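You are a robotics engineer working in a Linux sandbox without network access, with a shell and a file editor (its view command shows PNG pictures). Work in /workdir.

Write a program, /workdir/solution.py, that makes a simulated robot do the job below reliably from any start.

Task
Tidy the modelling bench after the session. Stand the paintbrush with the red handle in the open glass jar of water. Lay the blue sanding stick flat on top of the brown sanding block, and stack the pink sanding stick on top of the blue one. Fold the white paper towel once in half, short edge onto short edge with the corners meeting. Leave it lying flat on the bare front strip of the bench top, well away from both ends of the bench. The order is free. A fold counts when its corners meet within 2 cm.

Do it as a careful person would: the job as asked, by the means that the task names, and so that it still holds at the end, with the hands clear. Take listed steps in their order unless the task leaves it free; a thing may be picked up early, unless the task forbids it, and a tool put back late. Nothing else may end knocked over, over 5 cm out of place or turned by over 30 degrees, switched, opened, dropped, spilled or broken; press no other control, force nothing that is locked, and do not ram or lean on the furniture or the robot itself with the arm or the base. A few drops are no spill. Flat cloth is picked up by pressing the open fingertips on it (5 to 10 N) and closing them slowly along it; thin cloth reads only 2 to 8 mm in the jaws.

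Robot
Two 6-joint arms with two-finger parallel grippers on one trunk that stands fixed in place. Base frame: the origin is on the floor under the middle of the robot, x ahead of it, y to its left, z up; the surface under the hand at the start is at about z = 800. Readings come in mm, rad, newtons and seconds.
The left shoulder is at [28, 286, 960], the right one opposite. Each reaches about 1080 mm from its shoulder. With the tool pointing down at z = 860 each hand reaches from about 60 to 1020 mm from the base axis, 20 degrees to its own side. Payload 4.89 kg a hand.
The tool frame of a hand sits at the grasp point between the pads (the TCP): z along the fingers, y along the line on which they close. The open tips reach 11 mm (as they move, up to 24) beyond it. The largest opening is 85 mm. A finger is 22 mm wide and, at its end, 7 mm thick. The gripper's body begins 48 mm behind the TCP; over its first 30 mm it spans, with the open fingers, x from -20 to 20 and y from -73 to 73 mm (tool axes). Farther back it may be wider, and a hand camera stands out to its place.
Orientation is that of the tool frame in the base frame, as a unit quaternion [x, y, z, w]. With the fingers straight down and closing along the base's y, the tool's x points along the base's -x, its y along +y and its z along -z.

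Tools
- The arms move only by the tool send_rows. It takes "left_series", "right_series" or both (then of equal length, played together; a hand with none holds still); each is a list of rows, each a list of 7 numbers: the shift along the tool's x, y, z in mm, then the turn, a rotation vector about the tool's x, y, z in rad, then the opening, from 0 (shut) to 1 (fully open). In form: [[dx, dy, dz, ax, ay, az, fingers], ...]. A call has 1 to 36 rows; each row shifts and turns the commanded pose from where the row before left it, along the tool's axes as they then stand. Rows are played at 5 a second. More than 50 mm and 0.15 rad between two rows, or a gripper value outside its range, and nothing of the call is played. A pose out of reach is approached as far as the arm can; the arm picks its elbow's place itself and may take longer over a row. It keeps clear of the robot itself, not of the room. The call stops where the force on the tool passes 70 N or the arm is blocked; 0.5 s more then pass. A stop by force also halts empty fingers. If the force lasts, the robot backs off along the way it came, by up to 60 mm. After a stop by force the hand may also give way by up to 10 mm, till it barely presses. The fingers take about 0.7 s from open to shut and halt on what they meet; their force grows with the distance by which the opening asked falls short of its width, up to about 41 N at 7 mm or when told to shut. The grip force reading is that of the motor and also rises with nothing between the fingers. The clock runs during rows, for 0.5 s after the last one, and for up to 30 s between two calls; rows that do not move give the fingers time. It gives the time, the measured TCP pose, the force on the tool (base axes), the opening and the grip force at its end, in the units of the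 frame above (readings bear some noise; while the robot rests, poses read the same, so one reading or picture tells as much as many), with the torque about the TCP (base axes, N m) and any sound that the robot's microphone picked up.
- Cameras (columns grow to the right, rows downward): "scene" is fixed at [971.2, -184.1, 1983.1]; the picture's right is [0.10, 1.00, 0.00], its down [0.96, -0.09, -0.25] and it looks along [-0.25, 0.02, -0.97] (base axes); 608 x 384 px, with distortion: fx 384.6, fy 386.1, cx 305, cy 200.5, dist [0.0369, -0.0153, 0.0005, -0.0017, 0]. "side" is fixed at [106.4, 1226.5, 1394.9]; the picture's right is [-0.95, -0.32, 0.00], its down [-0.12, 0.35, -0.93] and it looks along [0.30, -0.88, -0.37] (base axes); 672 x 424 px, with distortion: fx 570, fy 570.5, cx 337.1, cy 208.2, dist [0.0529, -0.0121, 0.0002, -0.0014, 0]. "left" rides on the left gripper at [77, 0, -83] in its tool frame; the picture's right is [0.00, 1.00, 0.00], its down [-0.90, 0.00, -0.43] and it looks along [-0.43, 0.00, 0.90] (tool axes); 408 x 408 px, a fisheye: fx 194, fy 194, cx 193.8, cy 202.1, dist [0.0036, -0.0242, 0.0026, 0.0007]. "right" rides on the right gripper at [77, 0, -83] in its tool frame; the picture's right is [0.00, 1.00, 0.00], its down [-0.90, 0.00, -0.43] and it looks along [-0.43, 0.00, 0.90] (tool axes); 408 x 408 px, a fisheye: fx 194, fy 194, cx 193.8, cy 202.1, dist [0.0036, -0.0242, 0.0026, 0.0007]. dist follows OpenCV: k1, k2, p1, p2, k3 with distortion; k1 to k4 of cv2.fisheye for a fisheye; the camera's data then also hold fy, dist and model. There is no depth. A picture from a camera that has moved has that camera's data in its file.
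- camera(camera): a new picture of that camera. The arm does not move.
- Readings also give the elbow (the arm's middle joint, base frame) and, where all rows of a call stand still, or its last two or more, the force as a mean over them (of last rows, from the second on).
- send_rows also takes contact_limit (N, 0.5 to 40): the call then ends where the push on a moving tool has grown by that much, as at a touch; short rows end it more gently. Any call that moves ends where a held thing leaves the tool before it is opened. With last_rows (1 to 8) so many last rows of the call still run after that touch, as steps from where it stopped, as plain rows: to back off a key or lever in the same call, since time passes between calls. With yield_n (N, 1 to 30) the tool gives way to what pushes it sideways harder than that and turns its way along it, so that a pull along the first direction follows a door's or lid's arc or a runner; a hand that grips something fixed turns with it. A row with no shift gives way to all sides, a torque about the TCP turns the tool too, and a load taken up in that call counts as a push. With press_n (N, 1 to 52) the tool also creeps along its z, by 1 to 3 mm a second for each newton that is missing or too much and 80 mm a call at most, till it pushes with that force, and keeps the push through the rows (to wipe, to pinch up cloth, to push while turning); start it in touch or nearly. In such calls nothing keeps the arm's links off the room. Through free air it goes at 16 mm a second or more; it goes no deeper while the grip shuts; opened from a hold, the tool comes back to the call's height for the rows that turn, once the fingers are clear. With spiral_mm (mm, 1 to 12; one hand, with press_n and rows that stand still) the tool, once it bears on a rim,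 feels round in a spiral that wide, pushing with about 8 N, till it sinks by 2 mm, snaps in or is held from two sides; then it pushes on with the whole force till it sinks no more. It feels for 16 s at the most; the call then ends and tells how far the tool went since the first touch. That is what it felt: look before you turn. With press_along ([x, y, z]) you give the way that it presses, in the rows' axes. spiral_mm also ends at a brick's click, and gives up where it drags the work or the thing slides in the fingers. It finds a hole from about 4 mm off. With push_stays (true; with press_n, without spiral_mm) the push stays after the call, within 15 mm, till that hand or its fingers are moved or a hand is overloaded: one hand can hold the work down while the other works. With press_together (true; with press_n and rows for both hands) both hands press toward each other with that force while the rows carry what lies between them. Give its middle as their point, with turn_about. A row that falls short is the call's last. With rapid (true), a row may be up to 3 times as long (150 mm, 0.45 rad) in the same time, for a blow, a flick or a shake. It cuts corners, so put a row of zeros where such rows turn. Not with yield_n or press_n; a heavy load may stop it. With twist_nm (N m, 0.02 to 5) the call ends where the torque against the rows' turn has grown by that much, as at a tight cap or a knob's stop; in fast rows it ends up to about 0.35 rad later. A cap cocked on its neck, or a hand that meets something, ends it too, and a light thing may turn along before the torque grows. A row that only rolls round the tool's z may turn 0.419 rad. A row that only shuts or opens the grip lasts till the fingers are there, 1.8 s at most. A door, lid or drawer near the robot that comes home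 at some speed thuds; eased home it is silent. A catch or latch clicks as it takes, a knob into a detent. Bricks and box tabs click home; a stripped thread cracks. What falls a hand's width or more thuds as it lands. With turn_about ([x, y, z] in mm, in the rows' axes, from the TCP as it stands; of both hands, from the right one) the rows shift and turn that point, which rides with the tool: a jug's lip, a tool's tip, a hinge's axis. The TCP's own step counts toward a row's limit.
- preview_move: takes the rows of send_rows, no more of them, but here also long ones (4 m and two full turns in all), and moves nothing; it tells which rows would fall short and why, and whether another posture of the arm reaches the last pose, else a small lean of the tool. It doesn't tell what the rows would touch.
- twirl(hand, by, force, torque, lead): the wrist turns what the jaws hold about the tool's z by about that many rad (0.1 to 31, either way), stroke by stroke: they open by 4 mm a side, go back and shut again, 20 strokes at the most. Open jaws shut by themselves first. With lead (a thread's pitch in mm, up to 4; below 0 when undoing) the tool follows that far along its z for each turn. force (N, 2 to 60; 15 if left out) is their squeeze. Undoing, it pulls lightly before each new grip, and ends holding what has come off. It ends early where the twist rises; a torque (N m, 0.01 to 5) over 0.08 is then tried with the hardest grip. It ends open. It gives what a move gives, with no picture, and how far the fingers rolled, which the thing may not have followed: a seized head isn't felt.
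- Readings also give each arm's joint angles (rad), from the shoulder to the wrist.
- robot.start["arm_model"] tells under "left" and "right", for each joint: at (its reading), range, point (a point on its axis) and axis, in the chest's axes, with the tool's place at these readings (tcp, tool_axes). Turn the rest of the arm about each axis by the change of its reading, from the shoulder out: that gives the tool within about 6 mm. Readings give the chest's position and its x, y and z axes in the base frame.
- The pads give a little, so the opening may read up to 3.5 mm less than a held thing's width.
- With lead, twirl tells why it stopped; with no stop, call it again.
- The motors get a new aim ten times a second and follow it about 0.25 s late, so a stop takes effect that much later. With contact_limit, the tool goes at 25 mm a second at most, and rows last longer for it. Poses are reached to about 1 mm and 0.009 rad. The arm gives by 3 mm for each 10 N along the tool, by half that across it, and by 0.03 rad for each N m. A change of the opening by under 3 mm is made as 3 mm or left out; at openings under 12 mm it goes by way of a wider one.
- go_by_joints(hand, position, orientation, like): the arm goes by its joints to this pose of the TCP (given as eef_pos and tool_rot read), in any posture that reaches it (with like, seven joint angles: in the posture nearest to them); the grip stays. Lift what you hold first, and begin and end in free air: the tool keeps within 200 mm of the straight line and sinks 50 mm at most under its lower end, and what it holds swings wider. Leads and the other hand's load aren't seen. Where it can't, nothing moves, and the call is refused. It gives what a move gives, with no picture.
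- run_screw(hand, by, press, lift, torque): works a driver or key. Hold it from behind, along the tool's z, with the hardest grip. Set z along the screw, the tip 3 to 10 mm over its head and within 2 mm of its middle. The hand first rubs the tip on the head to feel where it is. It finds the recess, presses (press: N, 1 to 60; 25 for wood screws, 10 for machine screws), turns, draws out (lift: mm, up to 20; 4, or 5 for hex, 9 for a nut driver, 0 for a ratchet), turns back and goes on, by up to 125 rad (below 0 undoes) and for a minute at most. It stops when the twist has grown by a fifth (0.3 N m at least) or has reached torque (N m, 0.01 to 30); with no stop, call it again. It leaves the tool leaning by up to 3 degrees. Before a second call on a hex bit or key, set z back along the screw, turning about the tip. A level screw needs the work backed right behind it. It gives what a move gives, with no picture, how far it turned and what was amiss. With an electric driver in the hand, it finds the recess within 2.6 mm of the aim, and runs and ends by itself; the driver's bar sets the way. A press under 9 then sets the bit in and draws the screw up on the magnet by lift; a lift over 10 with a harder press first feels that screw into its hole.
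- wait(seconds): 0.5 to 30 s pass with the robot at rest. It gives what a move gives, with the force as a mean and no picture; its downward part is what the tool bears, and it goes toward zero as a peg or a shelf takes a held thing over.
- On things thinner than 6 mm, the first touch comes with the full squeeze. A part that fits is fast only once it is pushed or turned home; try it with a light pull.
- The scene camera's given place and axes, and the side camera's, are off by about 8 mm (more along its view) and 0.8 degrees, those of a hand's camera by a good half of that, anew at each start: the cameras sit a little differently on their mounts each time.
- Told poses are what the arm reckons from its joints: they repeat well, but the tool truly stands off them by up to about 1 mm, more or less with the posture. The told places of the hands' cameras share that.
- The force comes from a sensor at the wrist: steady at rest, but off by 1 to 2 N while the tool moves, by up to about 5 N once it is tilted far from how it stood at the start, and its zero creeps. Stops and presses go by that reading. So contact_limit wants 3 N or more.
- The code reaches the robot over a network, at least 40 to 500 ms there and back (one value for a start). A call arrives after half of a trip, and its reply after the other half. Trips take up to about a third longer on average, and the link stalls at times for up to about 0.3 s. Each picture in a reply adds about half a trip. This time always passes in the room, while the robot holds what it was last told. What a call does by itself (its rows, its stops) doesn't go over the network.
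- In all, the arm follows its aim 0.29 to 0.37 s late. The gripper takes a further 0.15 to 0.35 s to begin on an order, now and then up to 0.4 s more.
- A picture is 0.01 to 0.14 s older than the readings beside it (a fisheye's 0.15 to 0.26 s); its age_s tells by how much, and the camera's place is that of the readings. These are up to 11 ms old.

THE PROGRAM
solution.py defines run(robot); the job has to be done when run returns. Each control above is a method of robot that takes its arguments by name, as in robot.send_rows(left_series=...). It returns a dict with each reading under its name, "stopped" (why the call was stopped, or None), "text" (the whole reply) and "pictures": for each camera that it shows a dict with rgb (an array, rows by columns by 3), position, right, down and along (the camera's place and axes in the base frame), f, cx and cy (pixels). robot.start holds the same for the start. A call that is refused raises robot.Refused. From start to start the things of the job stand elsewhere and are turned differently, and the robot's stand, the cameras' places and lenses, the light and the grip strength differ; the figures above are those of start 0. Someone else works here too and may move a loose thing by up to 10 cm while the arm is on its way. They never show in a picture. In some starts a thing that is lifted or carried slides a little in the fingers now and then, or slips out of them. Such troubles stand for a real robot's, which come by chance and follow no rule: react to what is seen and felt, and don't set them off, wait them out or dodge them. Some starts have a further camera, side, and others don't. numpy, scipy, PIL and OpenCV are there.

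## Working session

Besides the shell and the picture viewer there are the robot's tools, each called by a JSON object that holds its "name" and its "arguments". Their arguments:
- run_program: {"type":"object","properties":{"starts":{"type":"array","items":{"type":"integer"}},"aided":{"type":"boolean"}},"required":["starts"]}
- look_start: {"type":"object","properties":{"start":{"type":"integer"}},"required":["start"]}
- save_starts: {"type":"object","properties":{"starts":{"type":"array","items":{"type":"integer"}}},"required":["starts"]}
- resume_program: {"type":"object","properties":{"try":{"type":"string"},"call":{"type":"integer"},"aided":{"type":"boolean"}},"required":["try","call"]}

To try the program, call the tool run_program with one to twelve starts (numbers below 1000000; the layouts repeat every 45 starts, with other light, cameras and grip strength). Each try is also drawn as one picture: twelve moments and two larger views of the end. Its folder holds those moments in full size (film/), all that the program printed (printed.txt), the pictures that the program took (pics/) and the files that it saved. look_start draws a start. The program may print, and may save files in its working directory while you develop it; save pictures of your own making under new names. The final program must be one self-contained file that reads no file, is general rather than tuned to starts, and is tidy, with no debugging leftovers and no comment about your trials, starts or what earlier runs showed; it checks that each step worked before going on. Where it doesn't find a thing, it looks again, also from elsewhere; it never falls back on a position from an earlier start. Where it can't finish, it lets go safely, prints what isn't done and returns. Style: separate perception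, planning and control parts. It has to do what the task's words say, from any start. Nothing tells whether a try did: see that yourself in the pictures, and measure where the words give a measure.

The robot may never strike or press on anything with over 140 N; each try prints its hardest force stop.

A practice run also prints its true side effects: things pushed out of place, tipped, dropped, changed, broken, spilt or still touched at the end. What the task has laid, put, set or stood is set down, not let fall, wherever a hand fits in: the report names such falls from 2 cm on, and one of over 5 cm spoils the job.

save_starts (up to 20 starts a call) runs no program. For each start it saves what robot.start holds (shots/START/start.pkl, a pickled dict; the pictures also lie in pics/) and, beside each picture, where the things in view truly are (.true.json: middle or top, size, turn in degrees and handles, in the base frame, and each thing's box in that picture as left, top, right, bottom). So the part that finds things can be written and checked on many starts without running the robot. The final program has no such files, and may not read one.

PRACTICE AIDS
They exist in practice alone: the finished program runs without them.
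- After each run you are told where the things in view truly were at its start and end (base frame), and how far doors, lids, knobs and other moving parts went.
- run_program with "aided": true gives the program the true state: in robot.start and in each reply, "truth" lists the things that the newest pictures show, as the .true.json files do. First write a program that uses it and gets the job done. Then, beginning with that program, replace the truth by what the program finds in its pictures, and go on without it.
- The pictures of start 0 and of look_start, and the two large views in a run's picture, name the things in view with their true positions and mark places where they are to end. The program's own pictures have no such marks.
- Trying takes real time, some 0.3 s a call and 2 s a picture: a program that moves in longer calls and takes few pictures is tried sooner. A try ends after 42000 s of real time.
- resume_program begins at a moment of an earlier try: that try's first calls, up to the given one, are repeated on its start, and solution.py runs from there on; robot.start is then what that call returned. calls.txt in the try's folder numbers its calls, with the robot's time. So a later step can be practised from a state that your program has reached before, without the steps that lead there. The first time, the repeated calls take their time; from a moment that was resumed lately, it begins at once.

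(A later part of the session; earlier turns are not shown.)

```bash
cd /workdir; sed -n 1,420p solution.py
```

```text
"""Tidies the modelling bench: stacks the sanding sticks, folds the towel, stands the brush in the jar.

Lengths are in mm, angles in rad. A "frame" is a 4 x 4 pose in the robot's base frame.
Parts: 1 dimensions and geometry, 2 perception, 3 planning, 4 control, 5 the job.
"""
import itertools
from contextlib import suppress

import cv2
import numpy as np
from scipy import ndimage
from scipy.spatial.transform import Rotation, Slerp

# ======================================================================================
# 1. Dimensions and geometry
# ======================================================================================

HANDS = ("left", "right")
UP = np.array([0.0, 0.0, 1.0])
BENCH_Z = 800.0

# Length, width and height. A thing's frame lies in the middle of its underside, x along it.
MAT = (331.0, 484.0, 2.0)
BLOCK = (110.0, 62.0, 30.0)
STICK = (140.0, 19.0, 8.0)
TOWEL = (278.0, 155.0, 1.0)
JAR_RADIUS, JAR_HEIGHT, JAR_FLOOR = 30.0, 74.0, 3.0
# The brush's frame lies in the tip of the bristles; its handle runs along -x.
BRUSH_LENGTH, BRUSH_RADIUS = 187.0, 4.0

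# The bench's frame lies in the middle of its bare front strip and is found from the cutting mat.
MAT_ON_BENCH = (328.0, 51.0, 0.0)
BENCH_AREA = ((-170.0, 500.0), (-760.0, 760.0))  # where loose things are looked for
STRIP_HALF = (130.0, 600.0)
KEEP_OUT = [  # boxes in the bench's frame: lowest corner, highest corner
    ((245, -1000, 0), (700, -465, 360)),    # spray booth
    ((440, -190, 435), (700, 60, 540)),     # panel lamp
    ((270, 490, 370), (470, 700, 600)),     # desk lamp
    ((-180, -900, 0), (60, -760, 110)),     # vice
    ((505, -470, 0), (700, 900, 130)),      # bottles and paint rack
    ((385, 395, 0), (470, 480, 175)),       # water bottle
    ((245, 600, 0), (400, 760, 100)),       # paint shaker
]
STAND = [((-90, -550, 700), (190, 550, 800)), ((-95, -40, 800), (-15, 40, 2000))]  # base frame

FULL_OPENING = 85.0
FINGER_HALF_WIDTH = 11.0
CAMERA = (77.0, 0.0, -83.0)  # about where a hand's camera sits in its tool's frame


def frame(position=(0, 0, 0), rotation=None):
    result = np.eye(4)
    result[:3, 3] = position
    if rotation is not None:
        result[:3, :3] = rotation
    return result


def turn(rotation_vector):
    return Rotation.from_rotvec(rotation_vector).as_matrix()


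def level_frame(x, y, z, yaw=0.0):
    return frame((x, y, z), turn(UP * yaw))


def shifted(pose, shift):
    return frame(pose[:3, 3] + shift, pose[:3, :3])


def raised(pose, height):
    return shifted(pose, UP * height)


def apply(pose, points):
    return np.asarray(points, float) @ pose[:3, :3].T + pose[:3, 3]


def inverse(pose):
    return frame(-pose[:3, :3].T @ pose[:3, 3], pose[:3, :3].T)


def yaw_of(pose):
    return np.arctan2(pose[1, 0], pose[0, 0])


def wrap(angle, period=2 * np.pi):
    return (angle + period / 2) % period - period / 2


def unit(vector):
    return vector / (np.linalg.norm(vector, axis=-1, keepdims=True) + 1e-12)


def apart(a, b):
    """The level distance between two frames."""
    return float(np.linalg.norm(a[:2, 3] - b[:2, 3]))


def footprint(size, spacing=10.0):
    """Points that cover the underside of a thing."""
    xs, ys = (np.linspace(-side / 2, side / 2, int(side / spacing) + 2) for side in size[:2])
    return np.array([(x, y, 0.0) for x in xs for y in ys])


def box_distance(points, box):
    low, high = np.array(box, float)
    return np.linalg.norm(np.maximum(np.maximum(low - points, points - high), 0), axis=-1)


def tool_axes(yaw, lean=0.0):
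    """Fingers down with the camera towards yaw; lean swings the fingertips the same way."""
    return turn(UP * yaw) @ turn((0, -lean, 0)) @ np.diag([1.0, -1.0, -1.0])


def tip_reach(opening):
    """How far the fingertips stand beyond the TCP: they swing forward as the jaws shut."""
    link = 57.15
    return 24.0 - link + np.sqrt(link ** 2 - (opening / 2 - 5.0) ** 2)


def tool_at(tip, axes, opening=0.0):
    """The tool's frame that puts the point between the fingertips at tip."""
    return frame(np.asarray(tip, float) - axes[:, 2] * tip_reach(opening), axes)


def brush_in_jar(jar, heading, offset, height, slant):
    """The brush's frame when it slants towards heading, its tip offset from the jar's axis and at height."""
    around = turn(UP * heading)
    return frame(jar[:3, 3] + around @ (offset, 0, height), around @ turn((0, np.pi / 2 - slant, 0)))


class Trouble(Exception):
    """A step did not work; the job looks again and tries anew."""


class NoWay(Trouble):
    """The arms cannot get there."""


class Lost(Trouble):
    """A thing is nowhere on the bench."""


# ======================================================================================
# 2. Perception
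# ======================================================================================

BLACK_LEVEL = 12.0  # added to each channel, it keeps the grain of dark pixels from counting as contrast


def tool_pose(state, hand):
    return frame(state[hand + "_eef_pos"], Rotation.from_quat(state[hand + "_tool_rot"]).as_matrix())


def camera_pose(picture):
    axes = np.column_stack([picture["right"], picture["down"], picture["along"]])
    return frame(picture["position"], Rotation.from_matrix(axes).as_matrix())


def nudges(steps):
    """A stack of frames from rows of a shift and a rotation vector."""
    frames = np.tile(np.eye(4), (len(steps), 1, 1))
    frames[:, :3, :3], frames[:, :3, 3] = turn(steps[:, 3:]), steps[:, :3]
    return frames


def sample(image, pixels):
    return cv2.remap(image, pixels, None, cv2.INTER_LINEAR, borderMode=cv2.BORDER_REPLICATE)


class View:
    """A picture, the camera's pose and lens, and which of its pixels show the room."""

    def __init__(self, picture, pose, tool=None, opening=None):
        self.pose, self.tool, self.opening = pose, tool, opening
        self.focal = np.array([picture["f"], picture.get("fy", picture["f"])], np.float32)
        self.centre = np.array([picture["cx"], picture["cy"]], np.float32)
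        self.dist = np.array(picture.get("dist", np.zeros(5)), np.float32)
        self.fisheye = picture.get("model") == "fisheye"
        rgb = np.asarray(picture["rgb"], np.float32)
        # In logarithms, the contrast between two colours depends neither on exposure nor on a colour cast.
        self.colours = np.log(cv2.GaussianBlur(rgb, (0, 0), 0.7) + BLACK_LEVEL)
        self.tints = {}
        self.hidden = np.zeros(rgb.shape[:2], np.uint8)
        if tool is not None:
            self.hide_gripper(rgb.max(2), opening)

    def hide_gripper(self, brightness, opening):
        """Marks the fingertips, all that is dark behind them, and the corners that the lens leaves black."""
        for side in (-1, 1):
            corners = [(x, side * (opening / 2 + y), tip_reach(opening) + z) for x in (-11, 12) for y in (1, 9) for z in (1, -38)]
            pixels = self.pixels(apply(inverse(self.pose) @ self.tool, corners))
            cv2.fillConvexPoly(self.hidden, cv2.convexHull(np.int32(pixels)), 1)
        rows, columns = np.indices(self.hidden.shape)
        dark = ndimage.uniform_filter(brightness, 3) < 0.33 * np.percentile(brightness, 85)
        self.hidden[dark & (rows > pixels[:, 1].min())] = 1
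        self.hidden[np.hypot(columns - self.centre[0], rows - self.centre[1]) > 0.51 * len(rows)] = 1
        self.hidden = cv2.dilate(self.hidden, np.ones((3, 3), np.uint8))

    def pixels(self, points):
        """Where points, given in the camera's frame, show in the picture."""
        across, depth = points[..., :2], points[..., 2:]
        if self.fisheye:
            radius = np.hypot(across[..., :1], across[..., 1:]) + 1e-6
            angle = np.minimum(np.arctan2(radius, depth), 1.5)
            bent = across * (angle * np.polyval(np.r_[self.dist[3::-1], np.float32(1)], angle * angle) / radius)
        else:
            k1, k2, p1, p2, k3 = self.dist
            x, y = np.moveaxis(np.clip(across / np.maximum(depth, 1.0), -1.3, 1.3), -1, 0)
            square = x * x + y * y
            scale = 1 + square * (k1 + square * (k2 + square * k3)) + 2 * (p1 * y + p2 * x)
            bent = np.stack([x * scale + p2 * square, y * scale + p1 * square], -1)
        return np.float32(bent * self.focal + self.centre)

    def tinted(self, tint):
        """The picture as one weighted sum of its channels."""
        if tint not in self.tints:
            self.tints[tint] = self.colours @ np.float32(tint)
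        return self.tints[tint]

    def shows(self, pixels):
        return cv2.remap(self.hidden, pixels, None, cv2.INTER_NEAREST, borderValue=1) == 0

    def colours_at(self, points):
        """The colours of those points in the room that are not hidden."""
        pixels = self.pixels(apply(inverse(self.pose), points)[None])
        return sample(self.colours, pixels)[self.shows(pixels)]

    def white(self, point):
        """The colour of the white bench around a point; its cast is taken from where it is not overexposed."""
        colours = self.colours_at(footprint((400, 400), 16) + (point[0], point[1], BENCH_Z))
        if len(colours) == 0:
            return np.full(3, np.nan)
        level = np.percentile(colours[:, 1], 82)
        bright = colours[colours[:, 1] > level - 0.3]
        exposed = bright[bright.max(1) < np.log(250 + BLACK_LEVEL)]
        bright = exposed if len(exposed) > 8 else bright
        return level + np.median(bright - bright[:, 1:2], 0)


def rectangle(length, width, height, counts, corner=0.0):
    """Rows of a point and the outward direction there; counts are for a long and for a short side."""
    xs, ys = (((np.arange(count) + 0.5) / count - 0.5) * (side - 2 * corner) for count, side in zip(counts, (length, width)))
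    return np.array([(x, side * width / 2, height, 0, side, 0) for side in (-1, 1) for x in xs]
                    + [(side * length / 2, y, height, side, 0, 0) for side in (-1, 1) for y in ys])


class Shape:
    """How a thing looks: its edges, the tint in which it stands out and by about how much, and its colour.

    The colour is given as ranges of red - green, blue - green and green, set against the white bench;
    at least share of the body must show it. The shape looks the same after a turn by period.
    Shadows and clutter seem to show its edges as clearly as chance. Its true edges may be off by leeway.
    """

    def __init__(self, edges, width, tint, contrast, colour=None, share=0.6, period=np.pi, chance=0.0, leeway=0.0):
        self.edges, self.width, self.period, self.chance, self.leeway = np.float32(edges), width, period, chance, leeway
        self.tint, self.contrast, self.colour, self.share = tint, contrast, colour, share
        self.middle = (self.edges[:, :3].min(0) + self.edges[:, :3].max(0)) / 2
        self.sides = [self.edges[:, 4] > 0, self.edges[:, 4] < 0]

    def outline(self, eyes):
        """The edge points and their outward directions, for each place of the camera in the thing's frame."""
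        return self.edges[None, :, :3], self.edges[None, :, 3:]

    def marks(self, view, poses, margin=0.0):
        """For each pose and edge point: from -1 to 1 how clear the edge is there, and whether the place is in view."""
        seen = np.float32(inverse(view.pose) @ poses)
        axes, origins = seen[:, :3, :3].transpose(0, 2, 1), seen[:, None, :3, 3]
        points, outward = self.outline(-origins @ seen[:, :3, :3])
        points, outward = points @ axes + origins, outward @ axes
        gap = np.maximum(np.linalg.norm(points, axis=-1, keepdims=True) * (1.3 / view.focal[0]), np.float32(margin))
        image = view.tinted(self.tint)
        inside = view.pixels(points - outward * np.minimum(gap, np.float32(self.width / 2)))
        outside = view.pixels(points + outward * gap)
        marks = np.tanh((sample(image, inside) - sample(image, outside)) / self.contrast)
        return marks, view.shows(inside) & view.shows(outside)

    def score(self, views, poses, margin=0.0, alike=False):
        """How well each pose suits the views. Poses that are much alike are all judged by the same edge points."""
        scores = np.zeros(len(poses))
        for view, first in itertools.product(views, range(0, len(poses), 1000)):
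            marks, shown = self.marks(view, poses[first:first + 1000], margin)
            scores[first:first + 1000] += np.mean(marks * (shown.mean(0) if alike else shown), 1)
        return scores / len(views)

    def quality(self, view, pose):
        """From 0 to 1, how surely the view shows the thing at pose: both flanks, and its colour between them."""
        (marks,), (shown,) = self.marks(view, pose[None], self.leeway)
        if min(shown[side].mean() for side in self.sides) < 0.3:
            return 0.0
        points, outward = self.outline(np.float32(inverse(pose) @ view.pose)[None, None, :3, 3])
        inside = np.concatenate([(points - inset * self.width * outward)[0] for inset in (0.15, 0.3)])
        body = view.colours_at(apply(pose, inside)) - view.white(apply(pose, self.middle))
        body = body @ np.array([[1, 0, 0], [-1, -1, 1], [0, 1, 0]])
        low, high = np.array(self.colour).T
        body = body[body[:, 2] < max(high[2], 0.05)]  # glare tells nothing
        if np.all((low < body) & (body < high), 1).sum() < self.share * max(len(body), 1):
            return 0.0
        return max(min(marks[side & shown].mean() for side in self.sides) - self.chance, 0.0)


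class Solid(Shape):
    """A box whose sides have the colour of its top: where they face the camera, it ends at their foot."""

    def outline(self, eyes):
        points, outward = super().outline(eyes)
        facing = np.sum((eyes - points) * outward, -1, keepdims=True) > 0
        return np.where(facing, points * np.float32((1, 1, 0)), points), outward


class Rod(Shape):
    """A thing that is round about its x; its edges along y turn with the camera."""

    def outline(self, eyes):
        along = np.float32((1, 0, 0))
        across = unit(np.cross(eyes, along))
        x, y, _, out_x, out_y, _ = self.edges.T[:, None, :, None]
        return x * along + y * across, out_x * along + out_y * across


class Sheet(Shape):
    """The towel, open or folded; both halves of each flank have to show, and both ends."""

    def __init__(self, length, leeway):
        super().__init__(rectangle(length, TOWEL[1], 2.0, (int(length / 5), 36)), min(length, TOWEL[1]),
                         (-0.25, 1, -0.5), 0.03, ((-0.08, 0.06), (-0.09, 0.06), (-0.6, 0.2)), 0.75, leeway=leeway)
        self.sides = [side & (self.edges[:, 0] * way > 0) for side in self.sides for way in (-1, 1)]
        self.sides += [self.edges[:, 3] > 0, self.edges[:, 3] < 0]


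def brush_edges():
    """The red handle and the tan bristles, and their ends against the metal ferrule."""
    profile = (-187, -160, -130, -105, -80, -42, -16, -11, -4), (1.7, 2.2, 2.8, 3.5, 3.9, 3.2, 2.7, 3.5, 1.9)
    sides = [(x, side * np.interp(x, *profile), 0, 0, side, 0)
             for x in np.r_[np.linspace(-184, -45, 22), -14, -11, -8, -5] for side in (-1, 1)]
    ends = [(x, y, 0, way, 0, 0) for x, way in ((-BRUSH_LENGTH, -1), (-42, 1), (-16.5, -1), (-1.5, 1)) for y in (-0.6, 0, 0.6)]
    return sides + ends


def mat_edges():
    """The dark mat's rim and the white squares printed on its middle."""
    parts = [rectangle(*MAT, (20, 28), corner=15)]
    for size, way in ((203.2, -1), (152.4, 1), (101.6, -1), (50.8, 1)):
        parts.append(rectangle(size, size, MAT[2], [int(size / 20)] * 2) * (1, 1, 1, way, way, way))
    return np.concatenate(parts)


def disc(radius, height):
    return [(radius * np.cos(a), radius * np.sin(a), height, np.cos(a), np.sin(a), 0) for a in np.arange(40) * np.pi / 20]


def stick_shape(name, width):
    if name == "blue":
        return Shape(rectangle(138.7, width - 0.3, STICK[2], (20, 7)), STICK[1], (-1, 0, 1), 0.25,
                     ((-0.4, -0.05), (0.03, 0.35), (-1.2, 0.1)), 0.2)
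    return Shape(rectangle(139.3, width + 0.3, STICK[2], (20, 7)), STICK[1], (1, -1.9, 0.9), 0.15,
                 ((0.06, 0.33), (-0.12, 0.12), (-0.8, 0.15)), 0.3)


SHAPES = {
    "mat": Shape(mat_edges(), 25.0, (-0.33, -0.33, -0.33), 0.4),
    "block": Solid(rectangle(*BLOCK, (18, 12)), BLOCK[1], (1, 0, -1), 0.4, ((0.05, 0.4), (-0.6, -0.12), (-1.1, 0.2)), 0.35),
    "blue": stick_shape("blue", 18.3),
    "pink": stick_shape("pink", 18.3),
    "brush": Rod(brush_edges(), 5.0, (1, -1, 0), 0.3, ((0.12, 0.9), (-0.12, 0.15), (-1.9, -0.3)), 0.4, 2 * np.pi),
    # The glass hardly shows; the jar is known by the surface of its water.
    "jar": Shape(disc(28.0, 41.5), 56.0, (-1.1, 0.25, 0.75), 0.05, ((-0.13, -0.01), (-0.05, 0.07), (-0.62, -0.08)),
                 period=0.0, chance=0.17),
    "towel": Sheet(TOWEL[0], 5.0),
}


def climb(score, spread, rounds=14, count=160, doubt=0.001):
    """The step that maximises score(steps, progress), found by sampling ever closer around the best ones."""
    random = np.random.default_rng(0)
    mean, covariance = np.zeros(len(spread)), np.eye(len(spread))
    for progress in np.linspace(0, 1, rounds):
        tries = mean + random.standard_normal((count, len(spread))) @ np.linalg.cholesky(covariance).T
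        # Where the pictures tell nothing, the first guess stands.
        scores = score(tries * spread, progress) - doubt * np.sum((tries * (np.asarray(spread) > 0)) ** 2, 1)
        best = tries[np.argsort(-scores)[:count // 8]] - mean
        mean, covariance = mean + best.mean(0), (covariance + best.T @ best / len(best)) / 2
    return mean * spread


def fit(shape, views, guess, spread, rounds=14, pivot=None, doubt=0.001, margin=0.0):
    """The frame near guess that suits the views best; spread is about how far off it may be, in its own axes."""
    pivot = frame(shape.middle if pivot is None else pivot)

    def poses(steps):
        return guess @ pivot @ nudges(steps) @ inverse(pivot)

    def score(steps, progress):
        return shape.score(views, poses(steps), max(max(spread[:2]) * 0.02 ** progress, margin), True)

    return poses(climb(score, spread, rounds, doubt=doubt)[None])[0]


def fit_held(shape, view, guess, grip, slide, sink, pitch):
    """A held thing's frame and how clearly it shows; it may have slid, sunk and pivoted about grip by this much."""
    pivot = frame(grip)
    steps = np.array([(x, 0, -z, 0, angle, 0) for x in range(-slide, slide + 1) for z in range(sink + 1)
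                      for angle in np.arange(-pitch, pitch + 0.01, 0.025)])
    centred = fit(shape, [view], guess, (0, 1.5, 0, 0, 0, 0.012), 8, grip, 0.004, 1.2) @ pivot
    poses = centred @ nudges(steps) @ inverse(pivot)
    # Glare on the thing may turn an edge's contrast round.
    scores = np.mean([np.abs(shape.marks(view, poses, margin)[0]).mean(1) for margin in (0, 1.5)], 0)
    scores -= np.tanh(np.abs(steps[:, (0, 2, 4)]) / (12, 10, 0.1)).sum(1) * 0.04
    best = [scores.argmax()]
    # How far it has sunk shows only faintly; that is left to the touch as it is set down.
    pose = centred @ nudges(steps[best] * (1, 1, 0, 1, 1, 1))[0] @ inverse(pivot)
    return pose, shape.marks(view, poses[best], 1.5)[0].mean()


SEARCH_RADIUS = 190.0


def likely_spots(shape, view, plane, around=None):
```

```bash
cd /workdir; sed -n 420,860p solution.py
```

```text
def likely_spots(shape, view, plane, around=None):
    """Places on a level plane above the bench's frame that stand out in the shape's tint, anywhere or around a point."""
    pitch = float(np.clip(shape.width / 6, 2.5, 12))
    grid = np.stack(np.meshgrid(*(np.arange(*span, pitch) for span in BENCH_AREA), [shape.middle[2]]), -1)[:, :, 0]
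    pixels = view.pixels(apply(inverse(view.pose) @ plane, grid))
    top, shown = sample(view.tinted(shape.tint), pixels), np.float32(view.shows(pixels))

    def blurred(size):
        return cv2.GaussianBlur(top * shown, (0, 0), size / pitch) / (cv2.GaussianBlur(shown, (0, 0), size / pitch) + 1e-6)

    response = blurred(shape.width / 5 + 1) - blurred(shape.width * 0.6 + 4)
    likely = (shown > 0) & np.all([box_distance(grid, box) > 45 for box in KEEP_OUT], 0)
    if around is not None:
        likely &= np.linalg.norm((apply(plane, grid) - around)[..., :2], axis=-1) < SEARCH_RADIUS
    if shape.contrast < 0.1:  # so faint a thing shows only against the bare bench, and may be outdone by clutter
        return apply(plane, grid[likely & (np.abs(grid[..., 0]) < MAT_ON_BENCH[0] - MAT[0] / 2)])
    if shape.width < 50:
        likely &= response == ndimage.maximum_filter(response, 3)
    return apply(plane, grid[likely][np.argsort(-response[likely])[:200]])


def best_placings(shape, views, spots, count):
    """Level frames of the shape, with its middle at one of the spots, that suit the views; they differ clearly."""
    if len(spots) == 0:
        return []
    radius = np.linalg.norm(shape.edges[:, :3] - shape.middle, axis=1).max()
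    margin = min(shape.width / 3 + 1, 12.0)
    yaws = np.linspace(0, shape.period, int(shape.period * radius / (1.6 * margin)) + 1, endpoint=False)
    poses = nudges(np.array([(*spot, 0, 0, yaw) for spot in spots for yaw in yaws])) @ frame(-shape.middle)
    scores = shape.score(views, poses, margin)
    ends = poses[:, :3, 3] + poses[:, :3, 0] * radius
    spread = (max(margin, radius / 6), margin, 0, 0, 0, margin / radius * (shape.period > 0))
    placings = []
    for _ in range(count):
        best = scores.argmax()
        placings.append(fit(shape, views, poses[best], spread, 12))
        scores[np.linalg.norm(ends - ends[best], axis=1) < 40] = -1
    return placings


def mount_errors(views, mat):
    """From each hand's views of the mat: how far its camera sits from the told place, and where the mat is."""
    def poses(steps):
        return {"left": nudges(steps[:, :6]), "right": nudges(steps[:, 6:12])}, mat @ nudges(steps[:, 12:])

    def score(steps, progress):
        errors, mats = poses(steps)
        margin = 8 * 0.001 ** progress
        return np.mean([SHAPES["mat"].score([view], view.pose @ np.linalg.inv(view.pose @ errors[hand]) @ mats, margin, True)
                        for hand in HANDS for view in views[hand]], 0)

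    errors, mats = poses(climb(score, (4, 4, 4, 0.01, 0.01, 0.01) * 2 + (5, 5, 0, 0, 0, 0.01), 60, 240, 0.0002)[None])
    return {hand: errors[hand][0] for hand in HANDS}, mats[0]
SURE = 0.25  # the least quality at which a thing counts as seen

# The heights above the bench at which a thing's frame can rest.
BLOCK_TOP = MAT[2] + BLOCK[2]
LEVELS = {"block": (MAT[2],), "jar": (0,), "towel": (0,), "brush": (BRUSH_RADIUS,),
          "blue": (0, BLOCK_TOP), "pink": (0, BLOCK_TOP, BLOCK_TOP + STICK[2])}
LONG_THINGS = ("blue", "pink", "brush")
BRUSH_AT_REST = (24.5, JAR_FLOOR + 0.5, 0.56)  # leaning on the jar's rim
BRUSH_HANDLE = frame((-114.5, 0, 0))  # the middle of its red part
BRUSH_REVERSED = BRUSH_HANDLE @ level_frame(0, 0, 0, np.pi) @ inverse(BRUSH_HANDLE)


def closeness(shape, view, pose):
    """From 0 to 1, how much a view can tell about a thing at pose."""
    distance = np.linalg.norm(apply(pose, shape.middle) - view.pose[:3, 3])
    return min(1.0, (330 / distance) ** 2) * shape.marks(view, pose[None])[1].mean()


def support(shape, views, pose):
    return sum(shape.quality(view, pose) * closeness(shape, view, pose) for view in views)


def agreed(shape, views, pose):
    """Whether a thing shows from two sides; what only looks like it from one place does not count."""
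    return len(views) == 1 or sum(shape.quality(view, pose) > SURE / 2 for view in views) > 1


def settled(name, views, pose):
    """A long thing's frame at its true height: level where it can rest, unless two views clearly show otherwise."""
    shape = SHAPES[name]
    ray = apply(pose, shape.middle) - np.mean([view.pose[:3, 3] for view in views], 0)
    poses = np.array([fit(shape, views, shifted(pose, ray / ray[2] * (BENCH_Z + level - pose[2, 3])), (4, 4, 0, 0, 0, 0.03))
                      for level in LEVELS[name]])
    level = poses[shape.score(views, poses).argmax()]
    free = fit(shape, views, level, (6, 6, 8, 0.03 * (name != "brush"), 0.1, 0.04), 28)
    return free if len(views) > 1 and shape.score(views, np.array([free, level])) @ (1, -1) > 0.08 else level


class Eyes:
    """Takes pictures and finds the things of the job in them. What is not seen is given as None."""

    def __init__(self, robot):
        self.robot = robot
        pictures = robot.start["pictures"]
        self.mounts = {hand: inverse(tool_pose(robot.start, hand)) @ camera_pose(pictures[hand]) for hand in HANDS}
        self.errors = dict.fromkeys(HANDS, np.eye(4))
        self.bench = None

    def view(self, camera, picture, readings):
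        told = camera_pose(picture)
        if camera not in HANDS:
            return View(picture, told)
        return View(picture, told @ self.errors[camera], told @ inverse(self.mounts[camera]), readings[camera + "_grip_width"])

    def look(self, camera, readings):
        return self.view(camera, self.robot.camera(camera=camera)["pictures"][camera], readings)

    def rough_bench(self, views):
        """The bench's frame, to within a few centimetres, from where the mat shows."""
        mat = SHAPES["mat"]
        poses = nudges(np.array(list(itertools.product(
            np.arange(500, 1150, 14), np.arange(-400, 400, 14), [BENCH_Z], [0], [0], np.arange(-3, 4) * 0.07))))
        scores = mat.score(views, poses, 14)
        if scores.max() < 0.15:
            return None
        return fit(mat, views, poses[scores.argmax()], (8, 8, 0, 0, 0, 0.04), margin=12) @ inverse(frame(MAT_ON_BENCH))

    def calibrate(self, views, rough_bench):
        """Corrects the hands' cameras, and their views, by these views of the mat, and places the bench exactly."""
        every = views["left"] + views["right"]
        mat = fit(SHAPES["mat"], every, rough_bench @ frame(MAT_ON_BENCH), (14, 14, 0, 0, 0, 0.04), margin=6)
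        errors, mat = mount_errors(views, mat)
        corrected = {view: view.pose @ errors[hand] for hand in HANDS for view in views[hand]}
        scores = [[SHAPES["mat"].score([view], (view.pose @ inverse(corrected[view]) @ mat)[None])[0] for view in views[hand]]
                  for hand in HANDS]
        if np.mean(scores, 1).min() < SURE:
            raise Trouble("the cutting mat does not show clearly")
        for view, pose in corrected.items():
            view.pose = pose
        self.errors = {hand: self.errors[hand] @ errors[hand] for hand in HANDS}
        self.bench = mat @ inverse(frame(MAT_ON_BENCH))

    def track(self, name, views, guess):
        """The thing's frame if it lies about at guess, in the same plane."""
        shape = SHAPES[name]
        guesses = [guess, guess @ BRUSH_REVERSED] if name == "brush" else [guess]
        poses = np.array([fit(shape, views, guess, (6, 5, 0, 0, 0, 0.05 * (shape.period > 0))) for guess in guesses])
        pose = poses[shape.score(views, poses).argmax()]
        return pose if max(shape.quality(view, pose) for view in views) > SURE else None

    def search(self, name, views, around=None, taken=None):
        """The thing's frame, wherever on the bench, or around a point, the views show it; it is not at the frame taken."""
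        shape = SHAPES[name]
        found = [pose for view in views for level in LEVELS[name]
                 for pose in best_placings(shape, [view], likely_spots(shape, view, raised(self.bench, level), around), 3)
                 if shape.quality(view, pose) > SURE and support(shape, views, pose) > SURE
                 and (taken is None or apart(pose, taken) > 25)]
        for pose in sorted(found, key=lambda pose: -support(shape, views, pose))[:4]:
            near = [view for view in views if closeness(shape, view, pose) > 0.3] or views
            pose = self.track(name, near, pose)
            if pose is not None and name in LONG_THINGS:
                pose = settled(name, near, pose)
            if pose is not None and agreed(shape, near, pose):
                return pose
        return None

    def held(self, name, view, grasp):
        """The grasp as the hand's camera shows it now: the thing may have slid or pivoted in the fingers."""
        if name == "brush":
            shape, slips = SHAPES[name], (30, 0, 0.6)
        else:  # a stick is carried level, and the jaws squeeze it narrower
            shape, slips = stick_shape(name, view.opening), (2, 7, 0.35)
        grip = apply(grasp, (0, 0, tip_reach(shape.width))) * (1, 0, 0)
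        pose, clearness = fit_held(shape, view, view.tool @ inverse(grasp), grip, *slips)
        return inverse(pose) @ view.tool if clearness > SURE else None

    def standing_brush(self, views, jar):
        """The brush's frame if it stands in the jar."""
        shape = SHAPES["brush"]
        poses = np.array([brush_in_jar(jar, heading, *BRUSH_AT_REST) for heading in np.arange(0, 2 * np.pi, 0.03)])
        pose = fit(shape, views, poses[shape.score(views, poses, 3).argmax()], (2, 3, 3, 0, 0.04, 0.04))
        return pose if max(shape.quality(view, pose) for view in views) > 0.45 else None

    def brush(self, views, around, jar):
        """The brush's frame, standing in the jar or lying around a point; it cannot lie where the jar stands."""
        standing = self.standing_brush(views, jar)
        if standing is not None:
            return standing
        lying = self.search("brush", views, around)
        if lying is None:
            return None
        from_jar = apply(inverse(jar) @ lying, SHAPES["brush"].edges[:, :3])[:, :2]
        return lying if np.linalg.norm(from_jar, axis=1).min() > JAR_RADIUS - 5 else None

    def folded_towel(self, views, guess):
        """The towel's frame if it lies about at guess and is no longer than its two halves laid on each other."""
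        for lost in (15, 27):  # the fold takes up some length, and the layers never lie quite flush
            shape = Sheet(TOWEL[0] / 2 - lost, 8.0)
            pose = fit(shape, views, guess, (10, 8, 0, 0, 0, 0.06), margin=shape.leeway)
            if max(shape.quality(view, pose) for view in views) > SURE:
                return pose
        return None


# ======================================================================================
# 3. Planning
# ======================================================================================

PATH_SHARES = np.linspace(0, 1, 41)
ROW_TURN = 0.135


class Arm:
    """Kinematics of one arm in its elbow-up posture, for stacks of tool frames."""

    def __init__(self, hand, model, chest):
        point = np.array(model["point"]) + chest
        across = np.array(model["axis"][1])
        in_plane = point - np.outer(point @ across, across)
        self.side = 1.0 if hand == "left" else -1.0
        self.base = point[0]
        self.upper = np.linalg.norm(in_plane[3] - in_plane[1])
        self.fore = np.linalg.norm(in_plane[4] - in_plane[3])
        self.offset = abs((point[5] - point[0]) @ across)
        self.wrist = np.linalg.norm(np.cross(point[5] - point[6], model["axis"][6]))
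        self.tool = abs((np.array(model["tcp"]) + chest - point[5]) @ model["axis"][6])
        self.limits = np.array(model["range"])[[0, 1, 3, 4, 5, 6]]
        self.limits[2] = 0.12, 2.77  # neither stretched out nor folded up

    def solve(self, poses):
        """Joint angles, their least distance from a limit, and the places of the joints."""
        x, z = poses[:, :3, 0], poses[:, :3, 2]
        wrist3 = poses[:, :3, 3] - self.tool * z
        out = wrist3 - self.base
        radius = np.hypot(out[:, 0], out[:, 1])
        heading = np.arctan2(out[:, 1], out[:, 0]) + self.side * np.arcsin(np.minimum(self.offset / radius, 1))
        ahead = np.stack([np.cos(heading), np.sin(heading), 0 * heading], 1)
        across = np.cross(UP, ahead)
        link = unit(np.cross(z, across))
        wrist2 = wrist3 - self.wrist * link
        far, high = np.sum((wrist2 - self.base) * ahead, 1), wrist2[:, 2] - self.base[2]
        bend = (far ** 2 + high ** 2 - self.upper ** 2 - self.fore ** 2) / (2 * self.upper * self.fore)
        elbow = np.arccos(np.clip(bend, -1, 1))
        shoulder = np.arctan2(far, high) - np.arctan2(self.fore * np.sin(elbow), self.upper + self.fore * np.cos(elbow))
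        pitch = np.arctan2(-link[:, 2], np.sum(link * ahead, 1))
        roll = np.arcsin(np.clip(np.sum(z * across, 1), -1, 1))
        spin = np.arctan2(np.sum(np.cross(link, x) * z, 1), -np.sum(link * x, 1))
        joints = np.stack([-self.side * heading, shoulder, elbow, shoulder + elbow - pitch,
                           np.pi / 2 + self.side * roll, self.side * spin], 1)
        slack = np.minimum(joints - self.limits[:, 0], self.limits[:, 1] - joints).min(1)
        slack = np.minimum.reduce([slack, 1.0 - np.abs(roll), (radius - 1.4 * self.offset) / self.offset])
        elbow_at = self.base + self.upper * (ahead * np.sin(shoulder)[:, None] + UP * np.cos(shoulder)[:, None])
        outward = self.side * self.offset * across
        return joints, slack, (outward, elbow_at, wrist2, wrist3)

    def tool_frame(self, joints):
        """The tool's frame at these joint angles."""
        turned, shoulder, elbow, wrist, roll, spin = joints
        ahead = turn(-UP * self.side * turned)[:, 0]
        across = np.cross(UP, ahead)
        link = turn(across * (shoulder + elbow - wrist)) @ ahead
        z = turn(link * self.side * (roll - np.pi / 2)) @ np.cross(across, link)
        x = turn(-z * self.side * spin) @ -link
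        wrist1 = self.base + turn(across * shoulder) @ UP * self.upper + turn(across * (shoulder + elbow)) @ UP * self.fore
        tcp = wrist1 - self.side * self.offset * across + self.wrist * link + self.tool * z
        return frame(tcp, np.column_stack([x, np.cross(z, x), z]))

    def spheres(self, poses, opening):
        """Spheres (pose, sphere, xyz and radius) that cover hand and wrist, the forearm, and the rest."""
        outward, elbow, wrist2, wrist3 = self.solve(poses)[2]

        def chain(start, end, radii):
            centres = start[:, None] + (end - start)[:, None] * np.linspace(0, 1, len(radii))[:, None]
            return np.dstack([centres, np.broadcast_to(radii, centres.shape[:2])])

        base = np.broadcast_to(self.base, elbow.shape)
        hand = [placed_spheres(poses, hand_spheres(opening)), chain(wrist3, wrist2, (55, 55))]
        forearm = [chain(wrist2 + outward / 2, wrist2 + outward, (46, 60)),
                   chain(wrist2 + outward, elbow, (46, 46, 46, 46, 50, 68))]
        rest = [chain(base - UP * 140, base, (72, 64, 66)), chain(base - outward, elbow - outward, (72, 55, 52, 52, 55, 72))]
        return [np.concatenate(part, 1) for part in (hand, forearm, rest)]

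    def swing(self, start, goal):
        """A path from start to goal with all joints turning evenly."""
        first, last = self.solve(np.array([start, goal]))[0]
        return np.array([self.tool_frame(first + (last - first) * share) for share in PATH_SHARES])


def hand_spheres(opening):
    """Spheres (x, y, z, radius) in the tool's frame that cover fingers, body and camera."""
    half, tip = opening / 2, tip_reach(opening)
    knuckle = 48 + opening / 8
    spheres = [(0, 0, -70, 32), (0, 0, -100, 42), (0, 0, -140, 42), (0, 0, -190, 46), (0, 0, -275, 45),
               (85, 0, -92, 27), (55, 0, -112, 18)]
    for side in (-1, 1):
        spheres += [(x, side * (half + 4), tip - depth, 7) for x in (-6, 6) for depth in (7, 20)]
        spheres += [(0, side * (half + 8), tip - 36, 15), (0, side * (half + 20), tip - 52, 18),
                    (0, side * (half + 20 + knuckle) / 2, -48, 19), (0, side * knuckle, -68, 19)]
    return np.array(spheres, float)


def placed_spheres(poses, spheres):
    centres = np.einsum("nij,kj->nki", poses[:, :3, :3], spheres[:, :3]) + poses[:, None, :3, 3]
    return np.dstack([centres, np.broadcast_to(spheres[:, 3], centres.shape[:2])])


def sphere_gap(these, those):
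    """For each pose, the least gap between two sets of spheres."""
    between = np.linalg.norm(these[:, :, None, :3] - those[:, None, :, :3], axis=-1)
    return (between - these[:, :, None, 3] - those[:, None, :, 3]).min((1, 2))


def split_axes(axes):
    """Tool axes as a yaw with the fingers down, followed by a swing about a level axis."""
    pivot = np.cross(-UP, axes[:, 2])
    swing = unit(pivot) * np.arctan2(np.linalg.norm(pivot), -axes[2, 2])
    upright = turn(-swing) @ axes
    return yaw_of(upright), upright.T @ swing


def blend(start, goal, corners=(), winding=0):
    """A path from start to goal by way of corners; winding adds whole turns about the vertical."""
    (yaw0, swing0), (yaw1, swing1) = split_axes(start[:3, :3]), split_axes(goal[:3, :3])
    yaw = wrap(yaw1 - yaw0) + 2 * np.pi * winding
    stops = np.array([start[:3, 3], *corners, goal[:3, 3]])
    way = np.r_[0, np.cumsum(np.linalg.norm(np.diff(stops, axis=0), axis=1) + 1e-6)]
    places = np.column_stack([np.interp(PATH_SHARES * way[-1], way, column) for column in stops.T])
    return np.array([frame(place, tool_axes(yaw0 + yaw * share) @ turn(swing0 + (swing1 - swing0) * share))
                     for place, share in zip(places, PATH_SHARES)])


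def in_rows(path, step):
    """Frames, one a row and at most step apart, that follow a path; they speed up and slow down gently."""
    turns = Rotation.from_matrix(path[:, :3, :3])
    lengths = np.maximum(np.linalg.norm(np.diff(path[:, :3, 3], axis=0), axis=1) / step,
                         (turns[:-1].inv() * turns[1:]).magnitude() / ROW_TURN)
    way = np.r_[0, np.cumsum(lengths + 1e-9)]
    for count in itertools.count(1):
        speed = np.minimum(np.minimum(np.arange(count), np.arange(count)[::-1]) + 1, 3.0)
        if speed.sum() / speed.max() >= way[-1] and count >= min(2 * way[-1], 5):
            break
    marks = np.minimum(np.cumsum(speed) / speed.sum(), 1) * way[-1]
    places = np.column_stack([np.interp(marks, way, column) for column in path[:, :3, 3].T])
    return np.array([frame(place, axes) for place, axes in zip(places, Slerp(way, turns)(marks).as_matrix())])


def glide(start, goal, step):
    """The rows of a straight move."""
    return in_rows(blend(start, goal), step)


def other_hand(hand):
    return HANDS[1 - HANDS.index(hand)]


def backed_off(pose, distance):
    return shifted(pose, -pose[:3, 2] * distance)


class Handling:
    """How a long, thin thing is taken from the bench. A grasp is the tool's frame in the thing's frame."""

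    def __init__(self, width, opening, squeeze, ends, floor, spare, choices):
        self.width, self.opening, self.squeeze, self.floor, self.spare = width, opening, squeeze, floor, spare
        self.spine = np.array([(x, 0, floor + 4) for x in np.linspace(*ends, 9)])
        self.fingertips = np.array([(x, side * (opening / 2 + y), tip_reach(opening), 0)
                                    for x in (-9, 0, 9) for y in (3, 10) for side in (-1, 1)])
        self.costs = np.array([choice[0] for choice in choices])
        # The jaws may come down askew; shutting, they line the thing up.
        self.approaches = np.array([self.grasp(x, yaw + skew, lean) for _, x, yaw, skew, lean in choices])
        self.grasps = np.array([self.grasp(x, yaw, lean) for _, x, yaw, _, lean in choices])

    def grasp(self, x, yaw, lean):
        """The fingertips' lowest corners stay just above what the thing lies on."""
        height = self.floor + self.spare + FINGER_HALF_WIDTH * abs(np.sin(lean))
        return tool_at((x, 0, height), tool_axes(yaw, lean), self.width)

    def load(self, grasp):
        """Spheres in the tool's frame that cover the held thing."""
        return np.c_[apply(inverse(grasp), self.spine), np.full(len(self.spine), 10.0)]

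    def crowding(self, thing, others):
        """For each approach, a cost if an open finger would come down on one of the other things' points."""
        others = others[others[:, 2] > thing[2, 3] + self.floor + 0.5]
        tips = placed_spheres(thing @ self.approaches, self.fingertips)
        gaps = np.linalg.norm(tips[:, :, None, :2] - others[:, :2], axis=-1).min(2, initial=99)
        return np.clip(9 - gaps, 0, 6).sum(1) * 0.35


# Leaning the tool along a stick lengthens the arm's reach. Taken by its end, it has to point towards the camera.
STICK_HANDLING = Handling(STICK[1], 32.0, 11.0, (-STICK[0] / 2, STICK[0] / 2), 0.0, 1.0, [
    (abs(lean) * (4 if lean > 0 else 6) + abs(x) / 20 + 2 * (x < -30), x * np.cos(yaw), yaw, 0, lean)
    for yaw in (0, np.pi) for lean in (0, 0.15, 0.3, 0.45, -0.15, -0.3) for x in (0, 15, -15, 30, -30, -44, -57)])
# The brush is held behind its middle, the camera towards the bristles.
BRUSH_HANDLING = Handling(6.0, 26.0, 3.5, (-BRUSH_LENGTH, 0), -BRUSH_RADIUS, 0.1, [
    (abs(lean - 0.3) * 3 + min(abs(x + 110) / 12, 2) + abs(skew) * 6, x, 0, skew, lean)
    for lean in (0.3, 0, 0.5, -0.3) for x in (-110, -120, -132, -90, -60) for skew in (0, 0.2, -0.2)])
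HANDLINGS = {"blue": STICK_HANDLING, "pink": STICK_HANDLING, "brush": BRUSH_HANDLING}
RELAY_COST = 2.5
SAFE_HEIGHT = 95.0
TIGHTEST = -5.0  # the least clearance at a goal; clearances are reckoned with a margin
# The brush on its way into the jar: its tip's offset from the jar's axis, its tip's height, and its slant.
DIP_STAGES = [(0, JAR_HEIGHT + 35, 0.33), (0, JAR_HEIGHT + 13, 0.33), (0, JAR_HEIGHT - 5, 0.33),
              (12, 22, 0.36), (14, JAR_FLOOR + 3, 0.38)]


def top_points(name, pose):
    """Points that cover a thing's upper face."""
    if name == "brush":
        return apply(pose, [(x, 0, BRUSH_RADIUS) for x in np.linspace(-BRUSH_LENGTH, 0, 30)])
    size = {"block": BLOCK, "towel": TOWEL, "jar": (100, 100, JAR_HEIGHT)}.get(name, STICK)
    return apply(pose, footprint(size, 7.0) + UP * size[2])


def rests_on(stick, base, height, along, across):
    """Whether a stick lies level at this height above the frame base, within along and across of its middle."""
    x, y, z = (inverse(base) @ stick)[:3, 3]
    return abs(stick[2, 2]) > np.cos(0.1) and abs(z - height) < 4 and abs(x) < along and abs(y) < across


def stacked(upper, lower):
    """Whether one stick lies squarely on the other."""
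    return rests_on(upper, lower, STICK[2], 25, 5) and abs(wrap(yaw_of(upper) - yaw_of(lower), np.pi)) < 0.12


def stands(brush):
    return brush[2, 0] < -0.6


def shift_between(a, b):
    """How far a hand's width of a thing has gone from one frame to the other."""
    return apart(a, b) + 60 * abs(wrap(yaw_of(a) - yaw_of(b)))


def places_on_block(block):
    """(cost, frame) for a stick on the middle of the block, best along it."""
    top = raised(block, BLOCK[2])
    return [(abs(np.sin(yaw)) * 2, top @ level_frame(0, 0, 0, yaw)) for yaw in np.arange(24) * np.pi / 12]


def places_on_stick(stick):
    return [(0.0, raised(stick, STICK[2]) @ level_frame(0, 0, 0, yaw)) for yaw in (0, np.pi)]


PINCH_OPENING = 52.0
PINCH_INSET = 16.0   # from the towel's long edges
# The half that ends on top loses less length in the fold, and the towel creases slightly askew of the two pinches.
PINCH_AIM = level_frame(-2.0, 0, 0, 0.017)
```

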